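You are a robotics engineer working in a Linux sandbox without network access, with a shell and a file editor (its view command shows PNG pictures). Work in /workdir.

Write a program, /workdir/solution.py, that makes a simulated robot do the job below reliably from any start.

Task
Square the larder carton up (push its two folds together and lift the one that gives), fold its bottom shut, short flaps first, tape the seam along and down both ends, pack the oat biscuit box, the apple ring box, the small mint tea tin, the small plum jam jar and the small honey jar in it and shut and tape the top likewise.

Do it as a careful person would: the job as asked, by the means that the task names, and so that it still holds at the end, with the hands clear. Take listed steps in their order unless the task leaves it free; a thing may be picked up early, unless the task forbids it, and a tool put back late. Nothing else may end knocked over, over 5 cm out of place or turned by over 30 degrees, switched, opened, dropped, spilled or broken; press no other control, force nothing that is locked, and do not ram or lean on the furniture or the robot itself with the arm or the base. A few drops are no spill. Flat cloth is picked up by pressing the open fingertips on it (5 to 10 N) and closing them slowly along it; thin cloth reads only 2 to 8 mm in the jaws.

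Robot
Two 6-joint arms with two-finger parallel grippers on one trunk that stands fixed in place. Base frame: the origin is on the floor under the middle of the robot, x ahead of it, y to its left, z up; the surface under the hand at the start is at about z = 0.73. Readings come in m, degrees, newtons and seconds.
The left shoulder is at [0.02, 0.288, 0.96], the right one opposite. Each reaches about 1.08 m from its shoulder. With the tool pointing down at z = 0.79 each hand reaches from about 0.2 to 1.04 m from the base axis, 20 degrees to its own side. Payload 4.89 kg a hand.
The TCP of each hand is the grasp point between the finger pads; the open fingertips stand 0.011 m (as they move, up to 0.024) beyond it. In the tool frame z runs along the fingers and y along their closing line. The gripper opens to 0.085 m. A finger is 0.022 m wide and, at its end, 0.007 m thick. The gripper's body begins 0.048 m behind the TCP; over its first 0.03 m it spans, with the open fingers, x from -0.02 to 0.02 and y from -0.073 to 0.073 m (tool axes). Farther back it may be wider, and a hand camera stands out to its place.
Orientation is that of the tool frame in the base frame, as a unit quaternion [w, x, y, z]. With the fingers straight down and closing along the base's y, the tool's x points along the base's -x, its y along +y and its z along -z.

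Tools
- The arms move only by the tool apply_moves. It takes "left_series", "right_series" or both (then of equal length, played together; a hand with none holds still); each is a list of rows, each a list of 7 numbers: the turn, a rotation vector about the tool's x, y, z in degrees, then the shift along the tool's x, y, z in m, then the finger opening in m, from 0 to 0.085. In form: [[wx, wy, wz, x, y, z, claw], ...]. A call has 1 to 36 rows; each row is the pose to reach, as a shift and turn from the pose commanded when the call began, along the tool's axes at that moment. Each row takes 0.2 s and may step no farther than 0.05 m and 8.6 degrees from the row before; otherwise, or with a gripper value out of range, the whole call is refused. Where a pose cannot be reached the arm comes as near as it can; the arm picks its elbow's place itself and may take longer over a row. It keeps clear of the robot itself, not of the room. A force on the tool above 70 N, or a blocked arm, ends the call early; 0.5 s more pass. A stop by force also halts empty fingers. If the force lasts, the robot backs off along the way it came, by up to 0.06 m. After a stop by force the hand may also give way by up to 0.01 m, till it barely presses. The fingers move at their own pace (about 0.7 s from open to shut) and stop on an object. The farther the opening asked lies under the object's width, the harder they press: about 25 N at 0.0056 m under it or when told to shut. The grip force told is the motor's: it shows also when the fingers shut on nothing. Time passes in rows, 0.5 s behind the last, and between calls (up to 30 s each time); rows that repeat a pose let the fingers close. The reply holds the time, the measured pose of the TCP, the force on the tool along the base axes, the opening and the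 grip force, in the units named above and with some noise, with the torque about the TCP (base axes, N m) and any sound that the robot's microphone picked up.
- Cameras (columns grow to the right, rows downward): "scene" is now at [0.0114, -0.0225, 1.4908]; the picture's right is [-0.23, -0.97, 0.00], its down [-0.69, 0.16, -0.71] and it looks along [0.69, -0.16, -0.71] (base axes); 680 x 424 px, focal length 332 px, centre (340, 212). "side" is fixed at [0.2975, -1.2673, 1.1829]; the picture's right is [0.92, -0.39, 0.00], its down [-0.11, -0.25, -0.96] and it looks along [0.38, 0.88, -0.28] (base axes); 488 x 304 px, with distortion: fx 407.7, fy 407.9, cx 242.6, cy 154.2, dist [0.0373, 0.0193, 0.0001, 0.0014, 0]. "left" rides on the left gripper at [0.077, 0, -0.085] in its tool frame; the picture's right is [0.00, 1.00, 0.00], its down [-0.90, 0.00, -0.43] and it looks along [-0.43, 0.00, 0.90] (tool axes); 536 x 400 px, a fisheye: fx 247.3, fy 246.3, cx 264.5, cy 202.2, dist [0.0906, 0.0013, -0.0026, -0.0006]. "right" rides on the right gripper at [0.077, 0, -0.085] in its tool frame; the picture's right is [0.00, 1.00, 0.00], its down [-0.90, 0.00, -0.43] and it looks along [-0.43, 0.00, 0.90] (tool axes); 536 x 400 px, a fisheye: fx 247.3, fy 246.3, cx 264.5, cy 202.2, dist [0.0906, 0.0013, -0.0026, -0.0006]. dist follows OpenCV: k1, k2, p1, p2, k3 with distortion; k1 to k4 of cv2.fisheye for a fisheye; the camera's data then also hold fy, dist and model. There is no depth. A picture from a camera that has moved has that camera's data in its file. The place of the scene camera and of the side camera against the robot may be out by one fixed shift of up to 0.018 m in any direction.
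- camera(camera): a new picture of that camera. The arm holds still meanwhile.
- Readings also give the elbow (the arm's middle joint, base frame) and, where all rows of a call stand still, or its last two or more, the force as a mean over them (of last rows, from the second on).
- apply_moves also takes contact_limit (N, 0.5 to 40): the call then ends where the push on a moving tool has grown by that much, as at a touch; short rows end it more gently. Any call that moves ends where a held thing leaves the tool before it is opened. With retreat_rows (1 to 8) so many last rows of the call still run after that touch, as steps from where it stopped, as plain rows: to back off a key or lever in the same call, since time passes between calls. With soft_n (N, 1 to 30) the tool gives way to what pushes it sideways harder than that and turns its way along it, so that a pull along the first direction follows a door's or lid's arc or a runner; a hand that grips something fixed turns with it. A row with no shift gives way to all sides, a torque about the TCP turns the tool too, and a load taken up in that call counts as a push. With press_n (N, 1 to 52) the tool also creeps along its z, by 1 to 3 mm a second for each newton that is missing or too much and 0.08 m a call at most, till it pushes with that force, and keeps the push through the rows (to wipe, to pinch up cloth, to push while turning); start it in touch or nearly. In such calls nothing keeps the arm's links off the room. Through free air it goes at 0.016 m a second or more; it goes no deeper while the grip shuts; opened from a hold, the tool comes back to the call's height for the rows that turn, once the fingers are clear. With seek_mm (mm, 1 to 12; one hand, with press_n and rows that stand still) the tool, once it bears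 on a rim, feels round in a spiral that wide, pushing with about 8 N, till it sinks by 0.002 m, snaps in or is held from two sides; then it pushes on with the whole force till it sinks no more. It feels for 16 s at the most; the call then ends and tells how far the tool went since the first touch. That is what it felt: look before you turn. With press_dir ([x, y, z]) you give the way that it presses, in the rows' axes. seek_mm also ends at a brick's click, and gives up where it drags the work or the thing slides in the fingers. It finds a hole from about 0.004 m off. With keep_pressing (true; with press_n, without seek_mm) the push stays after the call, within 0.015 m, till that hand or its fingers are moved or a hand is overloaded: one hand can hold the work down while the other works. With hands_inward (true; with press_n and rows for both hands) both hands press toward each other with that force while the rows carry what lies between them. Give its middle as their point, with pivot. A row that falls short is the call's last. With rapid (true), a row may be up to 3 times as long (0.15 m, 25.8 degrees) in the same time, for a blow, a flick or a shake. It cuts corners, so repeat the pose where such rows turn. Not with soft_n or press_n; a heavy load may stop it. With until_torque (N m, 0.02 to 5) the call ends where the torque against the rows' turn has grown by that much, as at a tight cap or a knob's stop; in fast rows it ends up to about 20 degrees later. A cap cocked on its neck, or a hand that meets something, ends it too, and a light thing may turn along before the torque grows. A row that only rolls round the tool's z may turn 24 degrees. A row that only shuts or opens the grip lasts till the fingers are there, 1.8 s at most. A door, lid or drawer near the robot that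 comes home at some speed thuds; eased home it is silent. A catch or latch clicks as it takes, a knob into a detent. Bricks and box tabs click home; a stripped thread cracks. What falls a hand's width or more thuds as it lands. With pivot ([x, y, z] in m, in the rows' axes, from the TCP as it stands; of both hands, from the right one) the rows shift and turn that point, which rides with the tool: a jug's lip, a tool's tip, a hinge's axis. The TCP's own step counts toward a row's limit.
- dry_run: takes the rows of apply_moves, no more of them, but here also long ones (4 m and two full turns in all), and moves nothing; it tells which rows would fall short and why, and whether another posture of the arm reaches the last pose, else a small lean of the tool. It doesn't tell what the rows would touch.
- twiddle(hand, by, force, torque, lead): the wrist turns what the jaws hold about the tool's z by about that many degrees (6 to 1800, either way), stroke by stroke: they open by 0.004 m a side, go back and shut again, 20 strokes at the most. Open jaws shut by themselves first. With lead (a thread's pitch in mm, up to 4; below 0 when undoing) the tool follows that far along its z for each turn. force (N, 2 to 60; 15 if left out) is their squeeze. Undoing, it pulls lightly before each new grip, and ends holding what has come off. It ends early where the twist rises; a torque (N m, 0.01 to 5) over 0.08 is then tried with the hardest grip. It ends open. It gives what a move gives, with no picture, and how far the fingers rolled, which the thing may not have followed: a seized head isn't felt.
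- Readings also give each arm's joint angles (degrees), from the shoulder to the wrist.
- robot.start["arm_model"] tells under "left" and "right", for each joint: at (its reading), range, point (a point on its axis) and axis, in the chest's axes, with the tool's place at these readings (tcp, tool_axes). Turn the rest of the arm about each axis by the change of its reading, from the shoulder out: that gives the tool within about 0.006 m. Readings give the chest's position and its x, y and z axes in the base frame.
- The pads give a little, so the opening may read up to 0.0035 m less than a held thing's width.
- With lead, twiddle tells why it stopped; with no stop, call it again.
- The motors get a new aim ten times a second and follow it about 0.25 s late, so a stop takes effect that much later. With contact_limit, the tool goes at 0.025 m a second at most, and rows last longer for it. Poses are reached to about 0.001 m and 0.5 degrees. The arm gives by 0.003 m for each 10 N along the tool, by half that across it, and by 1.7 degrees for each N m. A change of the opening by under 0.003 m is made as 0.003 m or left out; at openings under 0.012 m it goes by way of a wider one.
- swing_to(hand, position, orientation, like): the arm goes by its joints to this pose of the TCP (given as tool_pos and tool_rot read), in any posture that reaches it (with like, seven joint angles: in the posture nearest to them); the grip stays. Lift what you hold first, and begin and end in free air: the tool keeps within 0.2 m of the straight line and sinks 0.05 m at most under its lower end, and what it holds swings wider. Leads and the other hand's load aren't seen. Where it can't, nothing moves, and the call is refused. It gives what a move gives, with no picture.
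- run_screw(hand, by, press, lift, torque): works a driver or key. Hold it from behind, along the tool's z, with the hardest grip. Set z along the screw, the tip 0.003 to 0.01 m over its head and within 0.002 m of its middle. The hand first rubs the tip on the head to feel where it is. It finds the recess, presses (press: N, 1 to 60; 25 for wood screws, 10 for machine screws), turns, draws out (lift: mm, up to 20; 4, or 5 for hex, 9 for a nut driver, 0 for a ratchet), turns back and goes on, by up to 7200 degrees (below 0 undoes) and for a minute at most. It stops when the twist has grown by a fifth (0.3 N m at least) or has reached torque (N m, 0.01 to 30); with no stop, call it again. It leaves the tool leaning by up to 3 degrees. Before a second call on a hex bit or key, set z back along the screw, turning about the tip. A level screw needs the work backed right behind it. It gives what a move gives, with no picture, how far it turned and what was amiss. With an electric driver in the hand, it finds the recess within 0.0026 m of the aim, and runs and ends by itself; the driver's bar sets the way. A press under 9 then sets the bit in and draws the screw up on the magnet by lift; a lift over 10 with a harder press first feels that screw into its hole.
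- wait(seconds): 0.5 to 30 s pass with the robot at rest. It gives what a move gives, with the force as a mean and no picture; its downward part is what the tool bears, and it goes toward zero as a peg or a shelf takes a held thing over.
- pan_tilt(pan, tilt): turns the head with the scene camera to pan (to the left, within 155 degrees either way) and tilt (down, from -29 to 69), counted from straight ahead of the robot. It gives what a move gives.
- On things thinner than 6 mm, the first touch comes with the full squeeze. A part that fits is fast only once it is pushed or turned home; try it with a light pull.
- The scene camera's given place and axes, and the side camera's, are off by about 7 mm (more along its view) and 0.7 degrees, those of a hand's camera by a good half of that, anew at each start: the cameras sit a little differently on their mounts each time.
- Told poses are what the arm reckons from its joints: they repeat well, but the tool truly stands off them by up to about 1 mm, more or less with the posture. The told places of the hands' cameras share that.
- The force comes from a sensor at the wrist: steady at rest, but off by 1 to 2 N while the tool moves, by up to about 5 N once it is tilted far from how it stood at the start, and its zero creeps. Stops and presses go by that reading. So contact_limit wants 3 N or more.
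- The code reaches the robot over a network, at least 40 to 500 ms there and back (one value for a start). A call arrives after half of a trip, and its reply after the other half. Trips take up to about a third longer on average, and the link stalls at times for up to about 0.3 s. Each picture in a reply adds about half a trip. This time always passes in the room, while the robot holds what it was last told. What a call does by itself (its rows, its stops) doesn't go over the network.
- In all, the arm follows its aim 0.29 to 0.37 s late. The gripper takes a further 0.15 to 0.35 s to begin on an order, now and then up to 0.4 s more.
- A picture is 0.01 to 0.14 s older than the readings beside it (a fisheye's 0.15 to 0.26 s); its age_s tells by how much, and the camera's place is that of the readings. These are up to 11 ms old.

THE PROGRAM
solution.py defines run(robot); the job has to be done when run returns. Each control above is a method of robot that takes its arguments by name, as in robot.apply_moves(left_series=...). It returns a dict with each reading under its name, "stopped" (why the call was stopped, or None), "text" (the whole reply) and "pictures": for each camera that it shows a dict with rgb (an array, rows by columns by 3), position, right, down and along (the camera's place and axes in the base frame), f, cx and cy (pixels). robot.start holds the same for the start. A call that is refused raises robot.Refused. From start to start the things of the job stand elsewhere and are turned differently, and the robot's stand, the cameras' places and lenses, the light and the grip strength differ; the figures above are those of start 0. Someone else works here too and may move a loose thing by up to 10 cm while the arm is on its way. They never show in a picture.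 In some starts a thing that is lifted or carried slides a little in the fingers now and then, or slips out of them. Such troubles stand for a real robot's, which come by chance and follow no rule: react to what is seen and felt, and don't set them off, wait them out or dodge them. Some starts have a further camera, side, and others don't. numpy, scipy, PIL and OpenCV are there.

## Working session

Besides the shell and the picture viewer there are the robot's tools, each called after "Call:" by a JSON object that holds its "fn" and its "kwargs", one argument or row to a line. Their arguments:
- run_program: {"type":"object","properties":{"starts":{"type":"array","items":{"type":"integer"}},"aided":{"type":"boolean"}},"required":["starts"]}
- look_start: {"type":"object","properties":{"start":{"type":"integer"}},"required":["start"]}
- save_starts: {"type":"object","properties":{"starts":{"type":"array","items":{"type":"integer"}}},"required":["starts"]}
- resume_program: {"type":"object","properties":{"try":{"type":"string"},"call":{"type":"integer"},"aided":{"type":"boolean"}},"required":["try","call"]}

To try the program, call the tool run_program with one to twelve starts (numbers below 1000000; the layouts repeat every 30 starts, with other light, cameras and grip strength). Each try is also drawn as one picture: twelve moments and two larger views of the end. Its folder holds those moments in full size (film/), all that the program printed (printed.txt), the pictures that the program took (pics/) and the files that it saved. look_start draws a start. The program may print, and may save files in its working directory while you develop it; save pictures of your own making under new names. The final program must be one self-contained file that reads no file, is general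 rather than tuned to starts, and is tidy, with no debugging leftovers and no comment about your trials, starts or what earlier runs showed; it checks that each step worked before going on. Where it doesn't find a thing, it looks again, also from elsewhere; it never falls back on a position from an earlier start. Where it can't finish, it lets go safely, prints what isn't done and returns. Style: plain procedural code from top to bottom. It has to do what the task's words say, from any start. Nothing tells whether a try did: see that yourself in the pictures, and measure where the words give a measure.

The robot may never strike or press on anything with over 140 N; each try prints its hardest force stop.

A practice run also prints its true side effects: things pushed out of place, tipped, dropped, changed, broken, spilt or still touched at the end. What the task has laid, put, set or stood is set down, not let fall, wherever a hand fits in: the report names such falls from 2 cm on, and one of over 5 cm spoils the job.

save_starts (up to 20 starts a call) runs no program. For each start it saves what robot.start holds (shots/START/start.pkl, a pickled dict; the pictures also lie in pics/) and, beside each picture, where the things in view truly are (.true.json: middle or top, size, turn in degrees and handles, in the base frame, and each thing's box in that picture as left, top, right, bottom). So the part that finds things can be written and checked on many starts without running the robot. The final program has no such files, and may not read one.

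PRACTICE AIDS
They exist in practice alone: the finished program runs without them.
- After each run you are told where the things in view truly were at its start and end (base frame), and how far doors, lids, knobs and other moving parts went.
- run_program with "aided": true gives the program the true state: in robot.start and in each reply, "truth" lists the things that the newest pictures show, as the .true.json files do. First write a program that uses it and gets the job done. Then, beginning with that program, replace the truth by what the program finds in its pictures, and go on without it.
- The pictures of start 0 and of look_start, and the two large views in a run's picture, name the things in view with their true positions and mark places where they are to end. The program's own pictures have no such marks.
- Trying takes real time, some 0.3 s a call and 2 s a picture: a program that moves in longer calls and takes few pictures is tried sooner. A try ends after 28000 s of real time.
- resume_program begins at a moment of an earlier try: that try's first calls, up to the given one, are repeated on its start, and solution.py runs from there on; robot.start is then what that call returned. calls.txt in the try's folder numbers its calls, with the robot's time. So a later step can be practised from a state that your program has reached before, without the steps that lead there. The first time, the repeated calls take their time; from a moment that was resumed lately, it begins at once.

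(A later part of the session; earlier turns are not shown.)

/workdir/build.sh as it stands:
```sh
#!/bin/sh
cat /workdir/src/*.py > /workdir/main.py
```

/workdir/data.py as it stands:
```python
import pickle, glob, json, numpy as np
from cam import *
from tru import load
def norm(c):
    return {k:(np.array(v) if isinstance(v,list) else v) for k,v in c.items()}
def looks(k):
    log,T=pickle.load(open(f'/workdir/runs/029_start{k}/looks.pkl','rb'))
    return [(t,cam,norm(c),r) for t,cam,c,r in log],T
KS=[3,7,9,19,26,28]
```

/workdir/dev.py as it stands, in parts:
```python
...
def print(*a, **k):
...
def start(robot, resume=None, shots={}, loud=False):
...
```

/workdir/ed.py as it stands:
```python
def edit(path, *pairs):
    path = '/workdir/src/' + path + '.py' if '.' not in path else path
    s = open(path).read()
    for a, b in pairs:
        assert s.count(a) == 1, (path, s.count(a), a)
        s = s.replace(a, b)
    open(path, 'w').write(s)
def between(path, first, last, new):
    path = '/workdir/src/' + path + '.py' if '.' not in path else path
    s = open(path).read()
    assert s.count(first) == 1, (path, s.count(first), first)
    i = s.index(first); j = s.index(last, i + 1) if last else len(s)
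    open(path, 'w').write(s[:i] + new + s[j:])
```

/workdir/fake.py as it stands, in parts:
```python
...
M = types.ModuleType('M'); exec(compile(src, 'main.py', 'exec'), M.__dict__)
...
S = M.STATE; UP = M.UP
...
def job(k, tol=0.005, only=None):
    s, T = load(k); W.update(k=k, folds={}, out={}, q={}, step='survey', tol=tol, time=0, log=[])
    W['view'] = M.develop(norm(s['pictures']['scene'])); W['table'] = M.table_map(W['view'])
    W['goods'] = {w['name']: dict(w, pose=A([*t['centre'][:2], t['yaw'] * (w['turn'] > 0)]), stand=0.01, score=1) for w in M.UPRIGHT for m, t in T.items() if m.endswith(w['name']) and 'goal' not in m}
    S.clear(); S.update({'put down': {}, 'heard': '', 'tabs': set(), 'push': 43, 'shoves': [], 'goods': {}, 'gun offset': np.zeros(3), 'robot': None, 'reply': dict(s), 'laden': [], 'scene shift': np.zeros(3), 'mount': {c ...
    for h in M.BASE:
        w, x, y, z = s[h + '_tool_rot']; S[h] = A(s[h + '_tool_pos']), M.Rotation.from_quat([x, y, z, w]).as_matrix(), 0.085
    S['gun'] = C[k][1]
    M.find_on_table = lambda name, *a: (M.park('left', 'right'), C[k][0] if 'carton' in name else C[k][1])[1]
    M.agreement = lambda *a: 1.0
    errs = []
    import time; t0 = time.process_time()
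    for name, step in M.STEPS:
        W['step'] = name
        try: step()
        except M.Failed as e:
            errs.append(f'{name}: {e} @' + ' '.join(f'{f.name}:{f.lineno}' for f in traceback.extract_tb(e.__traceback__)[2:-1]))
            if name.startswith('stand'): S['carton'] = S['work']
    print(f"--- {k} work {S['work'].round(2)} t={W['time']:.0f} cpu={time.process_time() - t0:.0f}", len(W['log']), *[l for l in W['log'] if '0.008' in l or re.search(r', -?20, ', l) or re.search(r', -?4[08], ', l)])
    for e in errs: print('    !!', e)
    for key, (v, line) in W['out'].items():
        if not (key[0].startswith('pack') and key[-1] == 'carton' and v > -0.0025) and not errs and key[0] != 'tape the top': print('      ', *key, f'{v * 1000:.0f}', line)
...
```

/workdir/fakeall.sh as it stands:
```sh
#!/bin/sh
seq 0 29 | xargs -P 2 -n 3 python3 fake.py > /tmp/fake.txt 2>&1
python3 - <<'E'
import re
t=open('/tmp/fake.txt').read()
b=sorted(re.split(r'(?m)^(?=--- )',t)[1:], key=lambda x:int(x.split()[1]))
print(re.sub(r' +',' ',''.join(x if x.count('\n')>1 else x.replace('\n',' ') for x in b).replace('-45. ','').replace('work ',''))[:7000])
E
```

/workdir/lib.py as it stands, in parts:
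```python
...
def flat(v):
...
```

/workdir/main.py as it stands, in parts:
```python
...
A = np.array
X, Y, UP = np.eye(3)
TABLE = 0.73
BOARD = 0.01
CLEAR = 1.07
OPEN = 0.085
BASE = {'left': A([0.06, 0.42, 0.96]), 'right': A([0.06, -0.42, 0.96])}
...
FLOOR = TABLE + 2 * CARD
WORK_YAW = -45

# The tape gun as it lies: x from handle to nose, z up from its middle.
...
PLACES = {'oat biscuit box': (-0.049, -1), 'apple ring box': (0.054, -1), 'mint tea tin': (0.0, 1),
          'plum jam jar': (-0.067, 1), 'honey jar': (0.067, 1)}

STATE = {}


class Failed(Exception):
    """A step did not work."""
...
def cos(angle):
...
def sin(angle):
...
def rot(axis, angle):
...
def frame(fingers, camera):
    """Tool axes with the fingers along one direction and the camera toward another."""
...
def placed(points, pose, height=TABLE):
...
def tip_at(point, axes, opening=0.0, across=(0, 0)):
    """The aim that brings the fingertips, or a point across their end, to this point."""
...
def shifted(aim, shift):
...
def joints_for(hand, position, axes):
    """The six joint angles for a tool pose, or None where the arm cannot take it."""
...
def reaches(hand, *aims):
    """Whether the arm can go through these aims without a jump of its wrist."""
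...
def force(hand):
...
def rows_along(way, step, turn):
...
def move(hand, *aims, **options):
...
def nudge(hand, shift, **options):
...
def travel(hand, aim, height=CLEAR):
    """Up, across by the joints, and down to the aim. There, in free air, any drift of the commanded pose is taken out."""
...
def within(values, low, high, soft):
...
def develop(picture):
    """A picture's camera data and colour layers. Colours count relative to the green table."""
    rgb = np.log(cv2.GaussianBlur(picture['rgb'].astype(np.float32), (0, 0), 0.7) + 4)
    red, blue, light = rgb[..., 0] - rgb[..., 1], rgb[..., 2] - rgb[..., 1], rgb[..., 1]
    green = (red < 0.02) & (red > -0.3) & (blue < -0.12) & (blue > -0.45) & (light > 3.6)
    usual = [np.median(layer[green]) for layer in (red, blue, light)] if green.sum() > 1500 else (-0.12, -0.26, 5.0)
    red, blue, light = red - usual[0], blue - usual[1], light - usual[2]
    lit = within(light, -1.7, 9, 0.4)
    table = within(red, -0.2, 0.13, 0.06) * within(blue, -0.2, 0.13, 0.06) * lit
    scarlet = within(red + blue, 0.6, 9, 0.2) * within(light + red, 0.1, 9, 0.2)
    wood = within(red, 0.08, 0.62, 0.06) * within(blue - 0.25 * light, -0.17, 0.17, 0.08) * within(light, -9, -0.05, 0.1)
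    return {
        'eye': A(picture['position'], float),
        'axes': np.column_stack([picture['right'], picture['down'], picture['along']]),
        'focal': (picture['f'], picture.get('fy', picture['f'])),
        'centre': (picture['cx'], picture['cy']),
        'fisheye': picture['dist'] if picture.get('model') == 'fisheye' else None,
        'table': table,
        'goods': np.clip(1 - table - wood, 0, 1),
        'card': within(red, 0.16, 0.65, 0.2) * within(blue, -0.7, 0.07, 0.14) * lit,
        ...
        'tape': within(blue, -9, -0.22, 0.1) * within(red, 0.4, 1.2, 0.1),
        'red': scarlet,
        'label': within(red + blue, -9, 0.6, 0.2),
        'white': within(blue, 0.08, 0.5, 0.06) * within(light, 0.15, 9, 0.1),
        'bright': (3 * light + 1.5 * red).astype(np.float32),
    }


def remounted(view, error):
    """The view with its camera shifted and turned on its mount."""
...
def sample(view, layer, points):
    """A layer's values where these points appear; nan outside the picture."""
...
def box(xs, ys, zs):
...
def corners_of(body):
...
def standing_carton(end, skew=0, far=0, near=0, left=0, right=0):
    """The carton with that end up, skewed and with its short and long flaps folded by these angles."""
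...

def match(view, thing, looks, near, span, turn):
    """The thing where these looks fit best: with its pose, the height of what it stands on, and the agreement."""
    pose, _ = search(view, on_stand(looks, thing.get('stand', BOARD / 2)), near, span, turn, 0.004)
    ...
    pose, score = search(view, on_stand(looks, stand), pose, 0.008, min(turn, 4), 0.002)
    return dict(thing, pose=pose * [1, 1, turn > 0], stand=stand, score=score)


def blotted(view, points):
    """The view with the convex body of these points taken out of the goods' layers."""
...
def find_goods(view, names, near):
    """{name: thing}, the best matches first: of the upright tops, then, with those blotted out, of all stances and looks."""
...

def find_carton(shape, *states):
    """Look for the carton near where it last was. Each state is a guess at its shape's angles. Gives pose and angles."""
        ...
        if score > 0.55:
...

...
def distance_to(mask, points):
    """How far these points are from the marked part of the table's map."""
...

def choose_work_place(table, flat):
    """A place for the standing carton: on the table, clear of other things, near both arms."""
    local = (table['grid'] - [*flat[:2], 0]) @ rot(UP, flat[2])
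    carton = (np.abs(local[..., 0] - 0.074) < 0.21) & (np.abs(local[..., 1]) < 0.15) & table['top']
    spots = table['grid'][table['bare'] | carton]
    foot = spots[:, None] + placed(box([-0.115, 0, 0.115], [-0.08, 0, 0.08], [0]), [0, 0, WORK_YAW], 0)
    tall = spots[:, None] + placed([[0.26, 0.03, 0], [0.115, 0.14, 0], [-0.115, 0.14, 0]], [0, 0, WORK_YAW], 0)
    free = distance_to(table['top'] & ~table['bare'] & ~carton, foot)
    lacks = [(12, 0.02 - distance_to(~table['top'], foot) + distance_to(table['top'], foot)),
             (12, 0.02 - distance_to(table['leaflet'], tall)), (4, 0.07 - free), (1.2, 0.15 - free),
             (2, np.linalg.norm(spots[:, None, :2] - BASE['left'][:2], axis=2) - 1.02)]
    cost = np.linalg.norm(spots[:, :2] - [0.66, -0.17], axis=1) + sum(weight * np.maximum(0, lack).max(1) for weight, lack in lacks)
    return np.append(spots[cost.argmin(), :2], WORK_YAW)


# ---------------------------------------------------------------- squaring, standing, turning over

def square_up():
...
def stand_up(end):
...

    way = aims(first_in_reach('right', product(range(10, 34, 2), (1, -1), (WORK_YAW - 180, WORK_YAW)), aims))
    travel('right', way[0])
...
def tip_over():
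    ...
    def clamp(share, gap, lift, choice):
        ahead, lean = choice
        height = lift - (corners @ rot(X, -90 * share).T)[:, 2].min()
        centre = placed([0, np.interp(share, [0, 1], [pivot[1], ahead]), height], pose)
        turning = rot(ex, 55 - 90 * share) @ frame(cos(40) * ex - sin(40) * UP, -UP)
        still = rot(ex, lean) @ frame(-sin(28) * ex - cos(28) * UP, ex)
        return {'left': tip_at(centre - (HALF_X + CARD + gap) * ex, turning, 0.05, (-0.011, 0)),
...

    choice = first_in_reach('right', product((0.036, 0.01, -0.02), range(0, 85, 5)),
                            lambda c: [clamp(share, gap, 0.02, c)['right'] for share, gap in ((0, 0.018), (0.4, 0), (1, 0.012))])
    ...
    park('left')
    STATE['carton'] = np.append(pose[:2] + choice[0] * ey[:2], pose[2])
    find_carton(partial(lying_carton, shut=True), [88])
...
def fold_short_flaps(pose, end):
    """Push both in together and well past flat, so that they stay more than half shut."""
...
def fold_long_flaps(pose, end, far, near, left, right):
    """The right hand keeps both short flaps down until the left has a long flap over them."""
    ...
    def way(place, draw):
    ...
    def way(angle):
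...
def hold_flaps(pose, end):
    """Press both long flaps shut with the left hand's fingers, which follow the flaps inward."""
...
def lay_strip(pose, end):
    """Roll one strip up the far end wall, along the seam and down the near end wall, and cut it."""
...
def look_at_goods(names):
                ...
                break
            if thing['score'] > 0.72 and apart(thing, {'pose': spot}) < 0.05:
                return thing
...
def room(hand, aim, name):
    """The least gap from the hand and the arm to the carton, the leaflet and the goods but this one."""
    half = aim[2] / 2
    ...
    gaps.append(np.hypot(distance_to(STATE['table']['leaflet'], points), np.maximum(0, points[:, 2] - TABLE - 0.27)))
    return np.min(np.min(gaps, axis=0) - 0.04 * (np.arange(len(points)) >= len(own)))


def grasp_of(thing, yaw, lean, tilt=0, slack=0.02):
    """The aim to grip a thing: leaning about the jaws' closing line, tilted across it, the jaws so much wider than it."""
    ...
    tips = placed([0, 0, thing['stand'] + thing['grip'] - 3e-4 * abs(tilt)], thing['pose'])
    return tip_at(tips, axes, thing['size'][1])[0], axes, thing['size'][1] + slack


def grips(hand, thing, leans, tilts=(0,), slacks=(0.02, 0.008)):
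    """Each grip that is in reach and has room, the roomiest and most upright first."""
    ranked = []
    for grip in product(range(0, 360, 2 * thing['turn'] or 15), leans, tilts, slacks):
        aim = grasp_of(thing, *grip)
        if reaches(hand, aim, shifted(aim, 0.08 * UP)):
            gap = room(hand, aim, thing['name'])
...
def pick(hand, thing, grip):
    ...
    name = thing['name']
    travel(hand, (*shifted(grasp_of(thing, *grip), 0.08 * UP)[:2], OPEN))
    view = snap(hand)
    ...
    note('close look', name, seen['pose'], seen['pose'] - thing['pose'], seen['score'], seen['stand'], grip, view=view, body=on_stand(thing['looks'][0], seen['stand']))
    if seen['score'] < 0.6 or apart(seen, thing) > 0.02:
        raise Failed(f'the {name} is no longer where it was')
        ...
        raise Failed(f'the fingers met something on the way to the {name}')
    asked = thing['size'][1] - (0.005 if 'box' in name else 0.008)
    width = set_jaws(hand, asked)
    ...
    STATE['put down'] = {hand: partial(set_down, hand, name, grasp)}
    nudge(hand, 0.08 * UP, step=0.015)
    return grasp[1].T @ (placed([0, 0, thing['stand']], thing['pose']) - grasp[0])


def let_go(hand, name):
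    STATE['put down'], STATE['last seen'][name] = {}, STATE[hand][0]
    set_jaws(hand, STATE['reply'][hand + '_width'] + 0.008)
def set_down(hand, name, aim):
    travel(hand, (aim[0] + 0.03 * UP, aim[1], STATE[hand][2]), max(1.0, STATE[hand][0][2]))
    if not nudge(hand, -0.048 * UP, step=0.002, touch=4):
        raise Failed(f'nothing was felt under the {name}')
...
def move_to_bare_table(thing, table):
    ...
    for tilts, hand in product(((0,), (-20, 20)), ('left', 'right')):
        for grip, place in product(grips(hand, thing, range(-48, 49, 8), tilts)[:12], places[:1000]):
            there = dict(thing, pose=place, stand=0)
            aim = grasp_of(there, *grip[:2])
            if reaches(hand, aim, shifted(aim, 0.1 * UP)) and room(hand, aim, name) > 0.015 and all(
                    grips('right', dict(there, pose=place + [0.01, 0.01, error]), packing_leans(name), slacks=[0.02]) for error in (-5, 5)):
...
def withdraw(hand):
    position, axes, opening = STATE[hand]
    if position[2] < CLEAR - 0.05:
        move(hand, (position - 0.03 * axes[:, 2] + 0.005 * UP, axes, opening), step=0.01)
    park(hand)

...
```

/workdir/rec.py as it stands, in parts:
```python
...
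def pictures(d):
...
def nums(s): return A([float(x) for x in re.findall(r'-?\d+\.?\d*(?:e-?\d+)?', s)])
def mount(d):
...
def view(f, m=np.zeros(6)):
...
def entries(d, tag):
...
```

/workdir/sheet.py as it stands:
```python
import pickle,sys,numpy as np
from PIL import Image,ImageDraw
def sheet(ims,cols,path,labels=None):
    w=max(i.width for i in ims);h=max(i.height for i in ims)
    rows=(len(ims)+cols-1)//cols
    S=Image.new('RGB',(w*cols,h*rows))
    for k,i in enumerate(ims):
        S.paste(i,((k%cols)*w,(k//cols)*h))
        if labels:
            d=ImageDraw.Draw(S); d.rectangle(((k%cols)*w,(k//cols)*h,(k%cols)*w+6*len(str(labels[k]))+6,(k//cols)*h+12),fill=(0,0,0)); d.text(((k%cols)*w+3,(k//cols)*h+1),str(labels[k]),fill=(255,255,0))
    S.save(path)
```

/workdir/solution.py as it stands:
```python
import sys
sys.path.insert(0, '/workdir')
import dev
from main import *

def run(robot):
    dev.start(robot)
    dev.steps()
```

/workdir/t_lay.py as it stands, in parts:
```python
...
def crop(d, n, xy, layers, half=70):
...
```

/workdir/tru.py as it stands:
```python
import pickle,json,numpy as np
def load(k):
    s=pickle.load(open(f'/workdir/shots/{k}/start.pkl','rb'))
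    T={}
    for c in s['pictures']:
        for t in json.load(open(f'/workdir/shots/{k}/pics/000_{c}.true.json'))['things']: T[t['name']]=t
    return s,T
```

```bash
cd /workdir; cp -r src src_062; python - <<'E'
from ed import *
edit('a_base',
("WORK_YAW = -45\n", ""),
("""          'plum jam jar': (-0.067, 1), 'honey jar': (0.067, 1)}
""", """          'plum jam jar': (-0.067, 1), 'honey jar': (0.067, 1)}
HUES = dict(zip(PLACES, ('yellow', 'ruddy', 'green', 'ruddy', 'yellow')))
LIFT = 0.09
"""))
edit('b_sight',
("within(blue - 0.25 * light, -0.17, 0.17, 0.08) * within(light, -9, -0.05, 0.1)", "within(blue, 0.25 * light - 0.17, 0.11, 0.08) * within(light, -9, -0.05, 0.1)"),
("""        'red': scarlet,
""", """        'red': scarlet,
        'ruddy': within(red, 0.7, 9, 0.1),
        'yellow': within(blue - 0.25 * light, -9, -0.25, 0.1) * within(red, 0.15, 0.7, 0.1),
        'green': within(red, -9, -0.12, 0.1) * lit,
"""),
("""def match(view, thing, looks, near, span, turn):
""", """def shows_hue(view, thing):
    \"\"\"Whether the thing's own colour prevails where it is taken to be.\"\"\"
    corners = placed(corners_of(thing['looks'][-1]), thing['pose'], TABLE + thing['stand'])
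    inside = corners.mean(0) + (corners - corners.mean(0)) * np.linspace(0.2, 0.95, 12)[:, None, None]
    shares = {hue: np.nan_to_num(sample(view, hue, inside)).mean() for hue in HUES.values()}
    return shares[HUES[thing['name']]] >= max(0.04, *shares.values())


def match(view, thing, looks, near, span, turn):
"""),
("""    return dict(thing, pose=pose * [1, 1, turn > 0], stand=stand, score=score)
""", """    thing = dict(thing, pose=pose * [1, 1, turn > 0], stand=stand)
    return dict(thing, score=score * ('goods' not in looks or shows_hue(view, thing)))
"""))
between('c_find', "def choose_work_place", None, '''def choose_work_place(table, flat):
    """A pose for the standing carton: on the table, clear of other things, near both arms. Far out, it is turned to shorten the right arm's way."""
    local = (table['grid'] - [*flat[:2], 0]) @ rot(UP, flat[2])
    carton = (np.abs(local[..., 0] - 0.074) < 0.21) & (np.abs(local[..., 1]) < 0.15) & table['top']
    spots = table['grid'][table['bare'] | carton]
    foot = spots[:, None] + placed(box([-0.115, 0, 0.115], [-0.08, 0, 0.08], [0]), [0, 0, -45], 0)
    tall = spots[:, None] + placed([[0.26, 0.03, 0], [0.115, 0.14, 0], [-0.115, 0.14, 0]], [0, 0, -45], 0)
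    free = distance_to(table['top'] & ~table['bare'] & ~carton, foot)
    lacks = [(12, 0.02 - distance_to(~table['top'], foot) + distance_to(table['top'], foot)),
             (12, 0.02 - distance_to(table['leaflet'], tall)), (4, 0.07 - free), (1.2, 0.15 - free),
             (2, np.linalg.norm(spots[:, None, :2] - BASE['left'][:2], axis=2) - 1.02)]
    cost = np.linalg.norm(spots[:, :2] - [0.66, -0.17], axis=1) + sum(weight * np.maximum(0, lack).max(1) for weight, lack in lacks)
    spot = spots[cost.argmin(), :2]
    return np.append(spot, np.interp(np.linalg.norm(spot - BASE['right'][:2]), [0.79, 0.85], [-45, -51]))


''')
edit('d_carton',
("(WORK_YAW - 180, WORK_YAW))", "STATE['work'][2] - A([180, 0]))"),
("        ahead, lean = choice\n", "        tilt, ahead, lean = choice\n"),
("frame(-sin(28) * ex - cos(28) * UP, ex)", "frame(-sin(tilt) * ex - cos(tilt) * UP, ex)"),
("product((0.036, 0.01, -0.02), range(0, 85, 5))", "product((28, 26, 24), (0.036, 0.01, -0.02), range(0, 85, 5))"),
("choice[0] * ey[:2]", "choice[1] * ey[:2]"))
edit('f_pack',
("to the carton, the leaflet and the goods but this one", "to the table, the carton, the leaflet and the goods but this one"),
("""    return np.min(np.min(gaps, axis=0) - 0.04""", """    gaps.append(np.append([1] * 4, points[4:, 2] - TABLE - BOARD / 2))
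    return np.min(np.min(gaps, axis=0) - 0.04"""),
("""def grasp_of(thing, yaw, lean, tilt=0, slack=0.02):""", """def width_of(thing, yaw):
    return thing['size'][0 if yaw % 180 else 1]


def grasp_of(thing, yaw, lean, tilt=0, slack=0.02):"""),
("""    return tip_at(tips, axes, thing['size'][1])[0], axes, thing['size'][1] + slack
""", """    return tip_at(tips, axes, width_of(thing, yaw))[0], axes, min(OPEN, width_of(thing, yaw) + slack)
"""),
("""def grips(hand, thing, leans, tilts=(0,), slacks=(0.02, 0.008)):
    \"\"\"Each grip that is in reach and has room, the roomiest and most upright first.\"\"\"
    ranked = []
    for grip in product(range(0, 360, 2 * thing['turn'] or 15), leans, tilts, slacks):
        aim = grasp_of(thing, *grip)
        if reaches(hand, aim, shifted(aim, 0.08 * UP)):""", """def grips(hand, thing, leans, tilts=(0,), slacks=(0.02, 0.008), by_ends=False):
    \"\"\"Each grip that is in reach and has room, the roomiest and most upright first.\"\"\"
    yaws = range(0, 360, thing['turn'] * (1 if by_ends and 0.06 < thing['size'][0] < 0.07 else 2) or 15)
    ranked = []
    for grip in product(yaws, leans, tilts, slacks):
        aim = grasp_of(thing, *grip)
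        if reaches(hand, aim, shifted(aim, LIFT * UP)):"""),
("travel(hand, (*shifted(grasp_of(thing, *grip), 0.08 * UP)[:2], OPEN))", "travel(hand, (*shifted(grasp_of(thing, *grip), LIFT * UP)[:2], OPEN))"),
("asked = thing['size'][1] - (", "asked = width_of(thing, grip[0]) - ("),
("""    nudge(hand, 0.08 * UP, step=0.015)
    return grasp""", """    nudge(hand, LIFT * UP, step=0.015)
    return grasp"""),
("""    travel(hand, (aim[0] + 0.03 * UP, aim[1], STATE[hand][2]), max(1.0, STATE[hand][0][2]))
""", """    \"\"\"Carry the held thing to this aim, low where the way is free, and let go when it stands.\"\"\"
    above, near = ((aim[0] + up * UP, aim[1], STATE[hand][2]) for up in (LIFT, 0.03))
    low = [row[hand] for row in rows_along([{hand: above}], 0.02, 6)]
    if reaches(hand, STATE[hand], *low) and all(room(hand, passed, name) > 0.035 for passed in low):
        move(hand, above, near, step=0.025, hold=2)
    else:
        travel(hand, near, max(1.0, STATE[hand][0][2]))
"""),
("""    let_go(hand, name)
    nudge(hand, 0.08 * UP, step=0.015)""", """    let_go(hand, name)
    nudge(hand, LIFT * UP, step=0.015)"""),
("grips(hand, thing, range(-48, 49, 8), tilts)[:12]", "grips(hand, thing, range(-64, 65, 8), tilts, by_ends=True)[:12]"),
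("reaches(hand, aim, shifted(aim, 0.1 * UP)) and room(hand, aim, name) > 0.015", "reaches(hand, aim, shifted(aim, LIFT * UP)) and room(hand, aim, name) > 0.012"),
)
edit('g_run',
("""    position, axes, opening = STATE[hand]
    if position[2] < CLEAR - 0.05:
        move(hand, (position - 0.03 * axes[:, 2] + 0.005 * UP, axes, opening), step=0.01)
""", """    if force(hand)[2] > 8:
        nudge(hand, 0.015 * UP, step=0.005)
    if STATE[hand][0][2] < CLEAR - 0.05:
        nudge(hand, 0.005 * UP - 0.03 * STATE[hand][1][:, 2], step=0.01)
"""))
E
./build.sh; cat > t_hue2.py <<'E'
import pickle, numpy as np, main as M, time, rec, sys
M.STATE['table']={'top':np.ones((100,160),bool)}
def shares(view,thing):
    c=M.placed(M.corners_of(thing['looks'][-1]),thing['pose'],M.TABLE+thing['stand']); i=c.mean(0)+(c-c.mean(0))*np.linspace(.2,.95,12)[:,None,None]
    return '/'.join(f"{np.nan_to_num(M.sample(view,h,i)).mean()*100:.0f}" for h in ('ruddy','yellow','green'))
def show(v,f,T):
    out=[]
    for n,g in f.items():
        x=T.get(n)
        out.append(f"{n[:3]} {'?' if not x else np.round((g['pose'][:2]-x[:2])*1000).astype(int)} h{g['size'][2]*1000:.0f} {g['score']:.2f} {shares(v,g)}")
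    return ' | '.join(out)
if sys.argv[1]=='a':
  for k in (2,18,19):
    log,m,c=pickle.load(open(f'runs/061_start{k}/laid.pkl','rb'))
    for i,(p,t) in enumerate(log):
        if i<4 and k!=18: continue
        T={n:x['centre'] for n in M.PLACES for x in (t['things'] if isinstance(t,dict) else t) if x['name'].endswith(n) and 'goal' not in x['name']}
        v=M.remounted(M.develop(p),m); near=v['eye']+v['axes'][:,2]*0.26
        v=M.blotted(v,M.placed(M.corners_of(M.standing_carton('top')),c))
        print(k,i,show(v,M.find_goods(v,list(M.PLACES)[i//2:],near),T),flush=True)
else:
  for d,ns,names,T in (('runs/062_start13',(283,285,288,290,293,295,297,299,301,307,311,315),3,{'plum jam jar':[0.808,0.143],'honey jar':[0.715,0.21]}),('runs/062_start26',(241,243),2,{'mint tea tin':[1.11,0.092],'plum jam jar':[1.002,0.139]})):
    P=rec.pictures(d); m=rec.mount(d)
    for n in ns:
        v=rec.view(P[n],m); print(d[-2:],n,show(v,M.find_goods(v,list(M.PLACES)[names:],np.array(list(T.values())[0])),T),flush=True)
E
(python t_hue2.py a > /tmp/a.txt & python t_hue2.py b > /tmp/b.txt; wait); cat /tmp/a.txt /tmp/b.txt
```

```text
2 4 min [-2  4] h68 0.67 0/8/38
2 5 
2 6 plu [ 1 -2] h62 1.00 100/0/0 | hon [ 1 -3] h62 0.98 0/60/0
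2 7 plu [-1  0] h62 1.00 99/0/0 | hon [ 0 -1] h62 1.00 0/30/0
2 8 hon [ 0 -2] h62 1.00 0/5/0
2 9 hon [ 0 -1] h62 1.00 0/9/0
18 0 oat [1 0] h50 1.00 0/0/0 | plu [-1 -3] h62 0.72 94/0/0 | min [ 0 -3] h68 0.68 0/9/15
18 1 min [ 1 -1] h68 1.00 0/4/8 | plu [ 0 -1] h62 1.00 96/0/0 | oat [1 0] h42 0.96 0/20/0 | hon [3 3] h52 0.93 1/67/0
18 2 app [0 1] h50 0.95 9/0/0 | hon [-451 -453] h62 0.71 75/0/0
18 3 app [2 2] h50 0.95 25/0/0
18 4 min [0 0] h68 1.00 0/0/0 | plu [0 0] h62 1.00 99/0/0 | hon [ 1 -1] h62 0.95 0/22/0
18 5 min [1 1] h68 1.00 0/32/0 | plu [0 0] h62 1.00 100/0/0 | hon [1 0] h62 0.96 0/14/0
18 6 plu [1 0] h62 1.00 100/0/0 | hon [2 0] h62 0.95 0/12/0
18 7 plu [1 1] h62 1.00 98/0/0 | hon [1 1] h62 0.94 0/12/0
18 8 hon [1 1] h62 1.00 0/0/0
18 9 hon [1 1] h62 0.99 0/6/0
19 4 min [  16 -230] h68 0.80 0/50/0 | hon [-150  261] h62 0.65 0/0/0
19 5 min [12 -1] h68 0.70 0/16/60
19 6 hon [-10 714] h62 0.58 23/0/0
19 7 hon [ -9 714] h62 0.59 32/0/0
19 8 hon [ 1 -1] h52 0.99 0/13/0
19 9 hon [-1  0] h52 0.96 0/14/0
13 283 plu [1 0] h52 0.96 37/0/0 | hon [0 1] h62 0.83 0/11/0
13 285 hon [0 1] h62 0.95 0/0/0 | plu [1 0] h52 1.00 57/0/0
13 288 plu [ 0 -1] h52 1.00 31/0/0 | hon [-1 -1] h62 0.84 0/10/0
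13 290 hon [-1 -1] h62 0.95 0/1/0 | plu [ 0 -1] h52 0.99 37/0/0
13 293 hon [0 0] h62 0.95 1/77/0 | plu [ 0 -1] h52 0.90 32/0/0
13 295 plu [1 0] h52 0.96 37/0/0 | hon [1 1] h62 0.68 0/17/0
13 297 plu [0 0] h52 0.99 34/0/0
13 299 hon [0 0] h62 0.97 0/17/0 | plu [1 0] h52 0.96 39/0/0
13 301 hon [0 1] h62 0.87 0/65/0 | plu [-1  2] h52 0.66 65/0/0
13 307 hon [1 0] h62 0.97 0/18/0 | plu [1 0] h52 0.96 38/0/0
13 311 hon [1 0] h62 0.97 0/88/0 | plu [2 0] h52 0.92 29/0/0
13 315 
26 241 plu [ 1 -2] h62 1.00 98/0/0 | hon ? h62 0.99 0/19/0 | min [ 2 -3] h51 0.85 0/1/91
26 243 plu [ 1 -1] h62 1.00 99/0/0 | hon ? h62 0.94 0/20/0 | min [ 1 -2] h51 0.87 0/1/91
```

```bash
cd /workdir; python - <<'E'
from ed import *
edit('b_sight', ("score * ('goods' not in looks or shows_hue(view, thing)))", "score * (shows_hue(view, thing) or score > 0.87 and 'goods' not in looks))"))
E
./build.sh; cat > t_close.py <<'E'
import sys, glob, rec, numpy as np, main as M
A=np.array; W={w['name']:w for w in M.UPRIGHT}
def one(d):
    out=[]; P=rec.pictures(d); m=rec.mount(d)
    for n,step,text,nxt in rec.entries(d,'close look'):
        name=next(x for x in M.PLACES if x in text)
        if name not in nxt or n not in P: continue
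        t=rec.nums(nxt.split(name)[1]); right='right' in P[n]; v=rec.view(P[n],m*right)
        th=dict(W[name],pose=A([t[0],t[1],t[3]*(W[name]['turn']>0)]),stand=0.01*(t[2]-0.73-W[name]['size'][2]/2>0.005))
        r=[M.match(v,th,l,th['pose'],0.028,min(th['turn'],8)) for l in th['looks']]; s=max(r,key=lambda t:t['score'])
        out.append((f"{d[5:]} #{n} {name[:5]} {'R' if right else 'L'} {[round(float(x['score']),2) for x in r]} {np.round((s['pose'][:2]-t[:2])*1000)}", s['score'], np.linalg.norm(s['pose'][:2]-t[:2])*right))
    return out
if __name__=='__main__':
    from multiprocessing import Pool
    with Pool(2) as p: R=sum(p.map(one,sorted(glob.glob('runs/062_*')+glob.glob('runs/057_*')+glob.glob('runs/055_*'))),[])
    print(len(R))
    for l,s,e in R:
        if s<0.78 or e>0.006: print(l)
E
python t_close.py; cat > /tmp/s.py <<'E'
import sys,pickle; sys.path.insert(0,'/workdir')
from PIL import Image
from sheet import sheet
log,m,c=pickle.load(open('runs/061_start19/laid.pkl','rb'))
sheet([Image.fromarray(log[i][0]['rgb']) for i in (4,5)],2,'/tmp/v.png')
print([(x['name'],x['centre'],x['tilt']) for x in (log[5][1]['things'] if isinstance(log[5][1],dict) else log[5][1]) if 'tin' in x['name']])
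E
python /tmp/s.py
```

```text
194
055_start26 #235 mint  L [0.64, 0.47] [0. 2.]
057_start1 #191 oat b R [0.85, 0.78] [4. 5.]
057_start1 #224 apple R [0.81, 0.92] [ 6. -2.]
057_start21 #268 mint  R [0.0, 0.0] [0. 1.]
057_start23 #242 oat b L [0.0, 0.0] [-48. -48.]
057_start23 #258 oat b L [0.0, 0.0] [-48. -48.]
057_start23 #274 oat b L [0.0, 0.0] [-48. -48.]
057_start3 #272 mint  R [0.61, 0.61] [9. 4.]
057_start3 #288 mint  R [0.67, 0.56] [7. 5.]
057_start3 #304 mint  R [0.58, 0.59] [10.  4.]
062_start0 #206 apple L [0.39, 0.7] [4. 7.]
062_start19 #282 mint  L [0.0, 0.0] [-3. -0.]
062_start26 #227 mint  L [0.67, 0.41] [-1.  2.]
[('small mint tea tin', [0.68, -0.477, 0.755], 90)]
```

View /tmp/v.png

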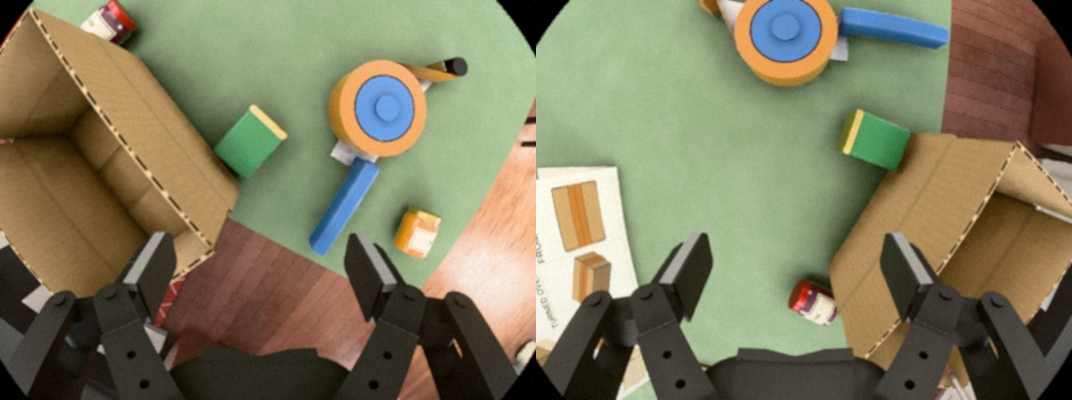

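```bash
cd /workdir; grep -A1 "#268 " runs/057_start21/log.txt | cut -c1-200;  grep -A8 "#282 " runs/062_start19/log.txt | cut -c1-200; cat > /tmp/s.py <<'E'
import sys,pickle,glob; sys.path.insert(0,'/workdir')
from PIL import Image
from sheet import sheet
fs=['runs/057_start21/o_268_close_look.png','runs/062_start19/o_282_close_look.png','runs/062_start26/o_227_close_look.png','runs/055_start26/o_235_close_look.png']
sheet([Image.open(f).crop((130,60,400,330)) for f in fs],4,'/tmp/w.png')
E
python /tmp/s.py
```

```text
  #268 859s close look: mint tea tin [0.7823 0.1823 -13.8] [0.0001 0.0003 0.5558] 0.8464 0 
     truth small mint tea tin [0.782, 0.181, 0.764] 76.0
  #282 1022s close look: mint tea tin [0.8546 0.1206 -11.6] [-0.0019 0.0033 0.1396] 0.8092 0.01 (180 0 0 0.02) 
     truth small mint tea tin [0.856, 0.118, 0.774] -11.0
  #285 1029s grip: 0.0512 26.9 
  #291 1048s arrived: left [-3.3 -2.3 -2.5] [-0.2292 0.1146 0.4584] 
     moved mint tea tin by [-0.136 0.042 -0.01] to [0.72, 0.16, 0.764] -12.0 0
  #294 1056s goods: {honey:([0.8882 0.0097 0] 0.01 0.062 0.9706), mint :([0.7206 0.1596 -13.0] 0 0.068 0.9592), plum :([0.7959 0.024 0] 0.01 0.062 0.8312)} 
  #297 1072s close look: mint tea tin [0.72 0.1571 -12.2] [-0.0006 -0.0026 0.7955] 0.9099 0 (0 -8 0 0.02) 
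     truth small mint tea tin [0.72, 0.16, 0.764] -12.0
  #300 1079s grip: 0.0508 24.5 
```

View /tmp/w.png

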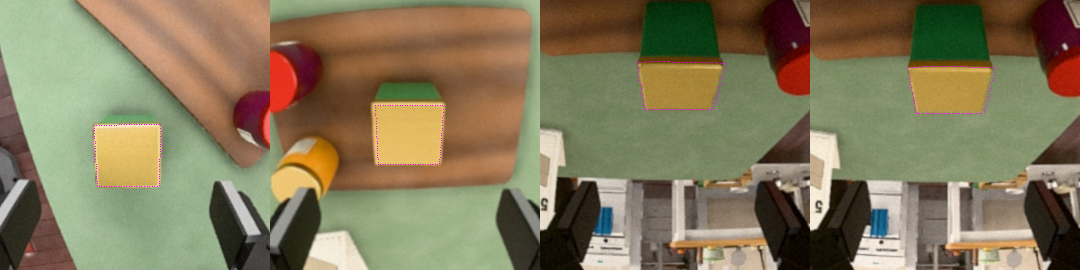

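```bash
cd /workdir; python - <<'E'
from ed import *
edit('b_sight', ("score * (shows_hue(view, thing) or score > 0.87 and 'goods' not in looks))", "score * ('goods' not in looks or hue_of(view, thing) == HUES[thing['name']]))"),
("""    scarlet = """, """    mint = within(red, -9, -0.12, 0.08) * within(light, -2.5, 9, 0.4)
    scarlet = """),
("'goods': np.clip(1 - table - wood, 0, 1),", "'goods': np.clip(1 - table - wood + mint, 0, 1),"),
("'green': within(red, -9, -0.12, 0.1) * lit,", "'green': mint,"))
between('b_sight', "def shows_hue", "def match", '''def hue_of(view, thing):
    """The most telling colour that shows where the thing is taken to be."""
    corners = placed(corners_of(thing['looks'][-1]), thing['pose'], TABLE + thing['stand'])
    inside = corners.mean(0) + (corners - corners.mean(0)) * np.linspace(0.2, 0.9, 12)[:, None, None]
    return next((hue for hue in ('ruddy', 'green', 'yellow') if np.nan_to_num(sample(view, hue, inside)).mean() > 0.06), None)


''')
E
./build.sh; python t_close.py; (python t_hue2.py a > /tmp/a.txt & python t_hue2.py b > /tmp/b.txt; wait); grep "^19\|^2 [45]" /tmp/a.txt; tail -4 /tmp/b.txt
```

```text
194
055_start26 #235 mint  L [0.64, 0.47] [0. 2.]
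057_start1 #191 oat b R [0.85, 0.78] [4. 5.]
057_start1 #224 apple R [0.81, 0.92] [ 6. -2.]
057_start23 #242 oat b L [0.0, 0.0] [-48. -48.]
057_start23 #258 oat b L [0.0, 0.0] [-48. -48.]
057_start23 #274 oat b L [0.0, 0.0] [-48. -48.]
057_start3 #272 mint  R [0.61, 0.63] [ 7. -6.]
057_start3 #288 mint  R [0.67, 0.58] [7. 5.]
057_start3 #304 mint  R [0.58, 0.59] [ 7. -6.]
062_start0 #206 apple L [0.39, 0.7] [4. 7.]
062_start26 #227 mint  L [0.67, 0.41] [-1.  2.]
2 4 min [-2  4] h68 0.67 0/8/38
2 5 
19 4 hon [-1  1] h52 0.85 0/30/0 | min [ 1 -1] h51 0.68 0/1/83
19 5 min [12 -1] h68 0.70 0/16/60
19 6 hon [-10 714] h62 0.58 23/0/0
19 7 hon [ -9 714] h62 0.59 32/0/0
19 8 hon [ 1 -1] h52 0.99 0/13/0
19 9 hon [-1  0] h52 0.96 0/14/0
13 311 hon [1 0] h62 0.97 0/88/0 | plu [2 0] h52 0.92 29/0/0
13 315 
26 241 plu [ 1 -2] h62 1.00 98/0/0 | hon ? h62 0.99 0/19/0 | min [ 1 -3] h51 0.91 0/1/91
26 243 plu [ 1 -1] h62 1.00 99/0/0 | hon ? h62 0.94 0/20/0 | min [ 1 -2] h51 0.96 0/1/92
```

```bash
cd /workdir; python - <<'E'
from ed import *
edit('b_sight', ("""    return dict(thing, score=score * ('goods' not in looks or hue_of(view, thing) == HUES[thing['name']]))
""", """    coloured = hue_of(view, thing) == HUES[thing['name']]
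    return dict(thing, coloured=coloured, score=score * (coloured or 'goods' not in looks))
"""))
edit('f_pack', ("if thing['score'] > 0.72 and apart", "if thing['score'] > (0.62 if thing['coloured'] else 0.75) and apart"),
("if seen['score'] < 0.6 or", "if seen['score'] < 0.5 or"))
edit('fake.py', ("stand=0.01, score=1)", "stand=0.01, score=1, coloured=True)"),
("        try: step()\n", "        try:\n            step()\n            if name.startswith('stand'): S['carton'] = S['carton'] + OFF\n"),
("W = {}\n", "W = {}\nimport os; OFF = A(eval(os.environ.get('OFF', '0,0,0')), float)\n"))
E
./build.sh; ./fakeall.sh
```

```text
--- 0 [ 0.73 -0.27 ] t=1181 cpu=9 6 --- 1 [ 0.82 -0.21 ] t=1269 cpu=11 8 --- 2 [ 0.79 -0.18 ] t=1123 cpu=8 5 --- 3 [ 0.85 -0.18 -48.57] t=1360 cpu=13 10 --- 4 [ 0.64 -0.19 ] t=1181 cpu=9 6 --- 5 [ 0.78 -0.28 ] t=1272 cpu=11 8 --- 6 [ 0.74 -0.17 ] t=1350 cpu=12 10 --- 7 [ 0.88 -0.35 -48.3 ] t=1128 cpu=8 5
 square the carton up left knuckle plum 4 touch_down:653
--- 8 [ 0.77 -0.23 ] t=1273 cpu=11 8 --- 9 [ 0.72 -0.19 ] t=1260 cpu=17 6 --- 10 [ 0.77 -0.27 ] t=1283 cpu=10 8 --- 11 [ 0.74 -0.25 ] t=1138 cpu=8 5 --- 12 [ 0.74 -0.35 ] t=1137 cpu=8 5 --- 13 [ 0.76 -0.19 ] t=1122 cpu=8 5 --- 14 [ 0.77 -0.31 ] t=1181 cpu=9 6 --- 15 [ 0.78 -0.25 ] t=1134 cpu=8 5 --- 16 [ 0.75 -0.22 ] t=1178 cpu=9 6
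 square the carton up left knuckle plum 2 square_up:701
--- 17 [ 0.84 -0.24 -46.05] t=1233 cpu=11 7 --- 18 [ 0.75 -0.27 ] t=1133 cpu=8 5 --- 19 [ 0.74 -0.27 ] t=1229 cpu=9 7 --- 20 [ 0.8 -0.28 ] t=1355 cpu=12 9
 square the carton up right joint gun 4 touch_down:653
--- 21 [ 0.84 -0.17 -47.91] t=1361 cpu=13 10 --- 22 [ 0.84 -0.24 -46.05] t=1227 cpu=10 7 --- 23 [ 0.78 -0.14 ] t=1253 cpu=10 8
 square the carton up left knuckle plum 3 square_up:698
 square the carton up left knuckle honey 3 square_up:701
--- 24 [ 0.78 -0.3 ] t=1136 cpu=8 5 --- 25 [ 0.68 -0.26 ] t=1169 cpu=8 6 --- 26 [ 0.9 -0.3 -50.85] t=1302 cpu=10 8 min:l(0, 40, 0, 0.02) --- 27 [ 0.78 -0.21 ] t=1215 cpu=8 7 --- 28 [ 0.73 -0.25 ] t=1127 cpu=8 5 --- 29 [ 0.79 -0.18 ] t=1194 cpu=9 6 
```

```bash
cd /workdir; cat > offs.sh <<'E'
#!/bin/sh
for o in "0.025,0,3" "0.02,-0.02,-4" "-0.02,-0.02,5" "0,0.025,-5"; do echo "OFF $o"; export OFF="$o"; (python fake.py 7 3 4 > /tmp/f1.txt & python fake.py 26 21 12 > /tmp/f2.txt; wait); cat /tmp/f1.txt /tmp/f2.txt | grep -v "square the" | cut -c1-170 | awk '/^---/{h=$2; next}{print h":"$0}' | tr -s ' '; done
E
chmod +x offs.sh; ./offs.sh
```

```text
OFF 0.025,0,3
7: !! fold the bottom shut: the right hand cannot reach @wrap:95 fold_short_flaps:837
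7: !! tape the bottom: the right hand cannot reach @tape_seam:1163 lay_strip:1121
7: !! fold the top shut: the left hand cannot reach @wrap:95 fold_short_flaps:838
26: !! fold the bottom shut: the right hand cannot reach @wrap:95 fold_short_flaps:837
26: !! tape the bottom: the right hand cannot reach @tape_seam:1163 lay_strip:1121
OFF 0.02,-0.02,-4
7: !! fold the bottom shut: the left hand cannot reach @wrap:95 fold_short_flaps:838
7: !! tape the bottom: the left hand cannot reach @hold_flaps:1012
7: !! fold the top shut: the left hand cannot reach @wrap:95 fold_short_flaps:838
7: !! tape the top: the left hand cannot reach @hold_flaps:1012
26: !! tape the bottom: the left hand cannot reach @tape_seam:1163 lay_strip:1137 hold_beside_seam:1029
26: !! fold the top shut: the left hand cannot reach @wrap:95 fold_short_flaps:838
26: !! tape the top: the left hand cannot reach @tape_seam:1163 lay_strip:1137 hold_beside_seam:1029
OFF -0.02,-0.02,5
OFF 0,0.025,-5
7: tip the carton over left cam plum 2 tip_over:797
```

```bash
cd /workdir; cat > feas.py <<'E'
import fake, numpy as np, sys
from fake import M,S,W,A
import io, contextlib
fake.check=lambda h:None
with contextlib.redirect_stdout(io.StringIO()):
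    steps=M.STEPS; M.STEPS=steps[:1]; fake.job(7)
def play(way,**kw):
    for w in way:
        for h,a in w.items():
            if not M.reaches(h,a) and M.joints_for(h,*a[:2]) is None: raise M.Failed(h+' far')
    S.update(way[-1]); S['heard']+='rip snap'; return bool(kw.get('touch') and kw.get('step',1)<=0.002)
M.play=play; M.travel=lambda h,a,*k: play([{h:a}]); M.swivel_to=lambda a:None
M.find_carton=lambda *a:(S['carton'],[88])
S['gun grip']=(41,M.GUN_GRIP)
def fails(p):
    for nm,f in [(n+e[0],f) for e in ('bottom','top') for n,f in (('sh',lambda e=e:M.fold_short_flaps(p,e)),('lo',lambda e=e:M.fold_long_flaps(p,e,66,66,0,0)),('ho',lambda e=e:M.hold_flaps(p,e)),('ta',lambda e=e:(S.update({'taping':(p,e),'path shift':np.zeros(3)}),M.lay_strip(p,e))))]+[('tip',M.tip_over)]:
        S['carton']=p
        try: f()
        except M.Failed as e: return nm+('L' if 'left' in str(e) else 'R')
for yaw in map(float,sys.argv[1:]):
    out=[]
    for y in (-0.38,-0.34,-0.3,-0.26,-0.22,-0.18,-0.14):
        lo,hi,why=0.78,0.98,''
        for _ in range(6):
            m=(lo+hi)/2; f=fails(A([m,y,yaw]))
            if f: hi,why=m,f
            else: lo=m
        out.append(f'{y}:{lo:.3f}{why}')
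    print(yaw,*out,flush=True)
E
(python feas.py -40 -45 > /tmp/f1.txt & python feas.py -50 -55 > /tmp/f2.txt; wait); cat /tmp/f1.txt /tmp/f2.txt
```

```text
-40.0 -0.38:0.861shbL -0.34:0.877tabR -0.3:0.883shbR -0.26:0.886shbR -0.22:0.886shbR -0.18:0.883shbR -0.14:0.877shbR
-45.0 -0.38:0.867shbL -0.34:0.896shbR -0.3:0.899shbR -0.26:0.899shbR -0.22:0.899shbR -0.18:0.899shbR -0.14:0.893shbR
-50.0 -0.38:0.871shbL -0.34:0.902shbL -0.3:0.908lobL -0.26:0.914shbR -0.22:0.914shbR -0.18:0.911shbR -0.14:0.908shbR
-55.0 -0.38:0.871shbL -0.34:0.893lobL -0.3:0.924lobL -0.26:0.930shbR -0.22:0.930shbR -0.18:0.927shbR -0.14:0.917lobR
```

```bash
cd /workdir; python - <<'E'
from ed import *
edit('c_find',
("""    lacks = [(12, 0.02 - distance_to(~table['top'], foot) + distance_to(table['top'], foot)),
             (12, 0.02 - distance_to(table['leaflet'], tall)), (4, 0.07 - free), (1.2, 0.15 - free),
             (2, np.linalg.norm(spots[:, None, :2] - BASE['left'][:2], axis=2) - 1.02)]
""", """    overhang = distance_to(table['top'], foot) - distance_to(~table['top'], foot)
    lacks = [(4, overhang + 0.02), (6, overhang), (12, 0.02 - distance_to(table['leaflet'], tall)), (4, 0.07 - free), (1.2, 0.15 - free),
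             (4, spots[:, :1] - 0.84), (8, spots[:, :1] - 0.89), (2, np.linalg.norm(spots[:, None, :2] - BASE['left'][:2], axis=2) - 1.02)]
"""),
("np.interp(np.linalg.norm(spot - BASE['right'][:2]), [0.79, 0.85], [-45, -51])", "np.interp(spot[0], [0.83, 0.88], [-45, -50])"))
E
./build.sh; ./fakeall.sh; ./offs.sh
cat > exp_drop.py <<'E'
import sys
sys.path.insert(0, '/workdir')
import dev, main as M
from main import *

def run(robot):
    dev.start(robot)
    rng = np.random.default_rng(int(robot.start['left_tool_pos'][0] * 1e4) + SEED)
    budget = {n: int(rng.integers(5, 26)) for n in PLACES}
    play0 = M.play
    def play(way, step=0.04, turn=8.0, hold=0, touch=None):
        for hand, f in list(STATE['put down'].items()):
            name = getattr(f, 'args', (0, 0))[1]
            if name in budget and not touch:
                rows = rows_along(way, step, turn)
                if budget[name] < len(rows):
                    k = budget.pop(name); w = STATE['reply'][hand + '_width'] + 0.012
                    STATE['put down'] = {}
                    play0(rows[:k] + [{hand: (*r[hand][:2], w)} for r in rows[k:k + 3]], 0.05, 8.6, 2)
                    dev.print('  DROPPED', name, hand, rows[k][hand][0].round(3))
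                    raise Failed('test drop')
                budget[name] -= len(rows)
        return play0(way, step, turn, hold, touch)
    M.play = play
    dev.steps()
SEED = 1
E
cp exp_drop.py solution.py
```

```text
--- 0 [ 0.73 -0.27 ] t=1181 cpu=7 6 --- 1 [ 0.82 -0.21 ] t=1269 cpu=9 8 --- 2 [ 0.78 -0.18 ] t=1122 cpu=7 5 --- 3 [ 0.84 -0.17 -46. ] t=1357 cpu=10 10 --- 4 [ 0.64 -0.19 ] t=1181 cpu=8 6 --- 5 [ 0.78 -0.28 ] t=1272 cpu=9 8 --- 6 [ 0.74 -0.17 ] t=1350 cpu=10 10 --- 7 [ 0.87 -0.35 -49. ] t=1127 cpu=7 5
 square the carton up left knuckle plum 4 touch_down:653
--- 8 [ 0.77 -0.23 ] t=1273 cpu=8 8 --- 9 [ 0.72 -0.19 ] t=1260 cpu=13 6 --- 10 [ 0.77 -0.27 ] t=1283 cpu=8 8 --- 11 [ 0.74 -0.25 ] t=1138 cpu=7 5 --- 12 [ 0.74 -0.35 ] t=1137 cpu=7 5 --- 13 [ 0.76 -0.19 ] t=1122 cpu=7 5 --- 14 [ 0.77 -0.31 ] t=1181 cpu=7 6 --- 15 [ 0.78 -0.25 ] t=1134 cpu=7 5 --- 16 [ 0.75 -0.22 ] t=1178 cpu=7 6
 square the carton up left knuckle plum 2 square_up:701
--- 17 [ 0.84 -0.24 -46. ] t=1233 cpu=9 7 --- 18 [ 0.75 -0.27 ] t=1133 cpu=6 5 --- 19 [ 0.74 -0.27 ] t=1229 cpu=7 7 --- 20 [ 0.8 -0.28 ] t=1355 cpu=9 9
 square the carton up right joint gun 4 touch_down:653
--- 21 [ 0.84 -0.17 -46. ] t=1362 cpu=10 10 --- 22 [ 0.84 -0.24 -46. ] t=1227 cpu=7 7 --- 23 [ 0.78 -0.14 ] t=1253 cpu=8 8
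 square the carton up left knuckle plum 3 square_up:698
 square the carton up left knuckle honey 3 square_up:701
--- 24 [ 0.78 -0.3 ] t=1136 cpu=7 5 --- 25 [ 0.68 -0.26 ] t=1169 cpu=7 6 --- 26 [ 0.89 -0.3 -50. ] t=1302 cpu=9 8 min:l(0, 40, 0, 0.02) --- 27 [ 0.78 -0.21 ] t=1215 cpu=7 7 --- 28 [ 0.73 -0.25 ] t=1127 cpu=7 5 --- 29 [ 0.79 -0.18 ] t=1194 cpu=7 6 
OFF 0.025,0,3
7: !! fold the bottom shut: the left hand cannot reach @wrap:95 fold_short_flaps:838
7: !! fold the top shut: the left hand cannot reach @wrap:95 fold_short_flaps:838
26: !! fold the bottom shut: the right hand cannot reach @wrap:95 fold_short_flaps:837
26: !! tape the bottom: the right hand cannot reach @tape_seam:1163 lay_strip:1121
OFF 0.02,-0.02,-4
7: !! fold the bottom shut: the left hand cannot reach @wrap:95 fold_short_flaps:838
7: !! tape the bottom: the left hand cannot reach @hold_flaps:1012
7: !! fold the top shut: the left hand cannot reach @wrap:95 fold_short_flaps:838
7: !! tape the top: the left hand cannot reach @tape_seam:1163 lay_strip:1137 hold_beside_seam:1029
26: fold the bottom shut left LIMIT2 -2 fold_long_flap:871
26: pack the oat biscuit box right LIMIT2 -6 put_in_carton:1332
26: pack the oat biscuit box right FAR -1000 put_in_carton:1341
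OFF -0.02,-0.02,5
OFF 0,0.025,-5
7: tip the carton over left cam plum 5 tip_over:797
```

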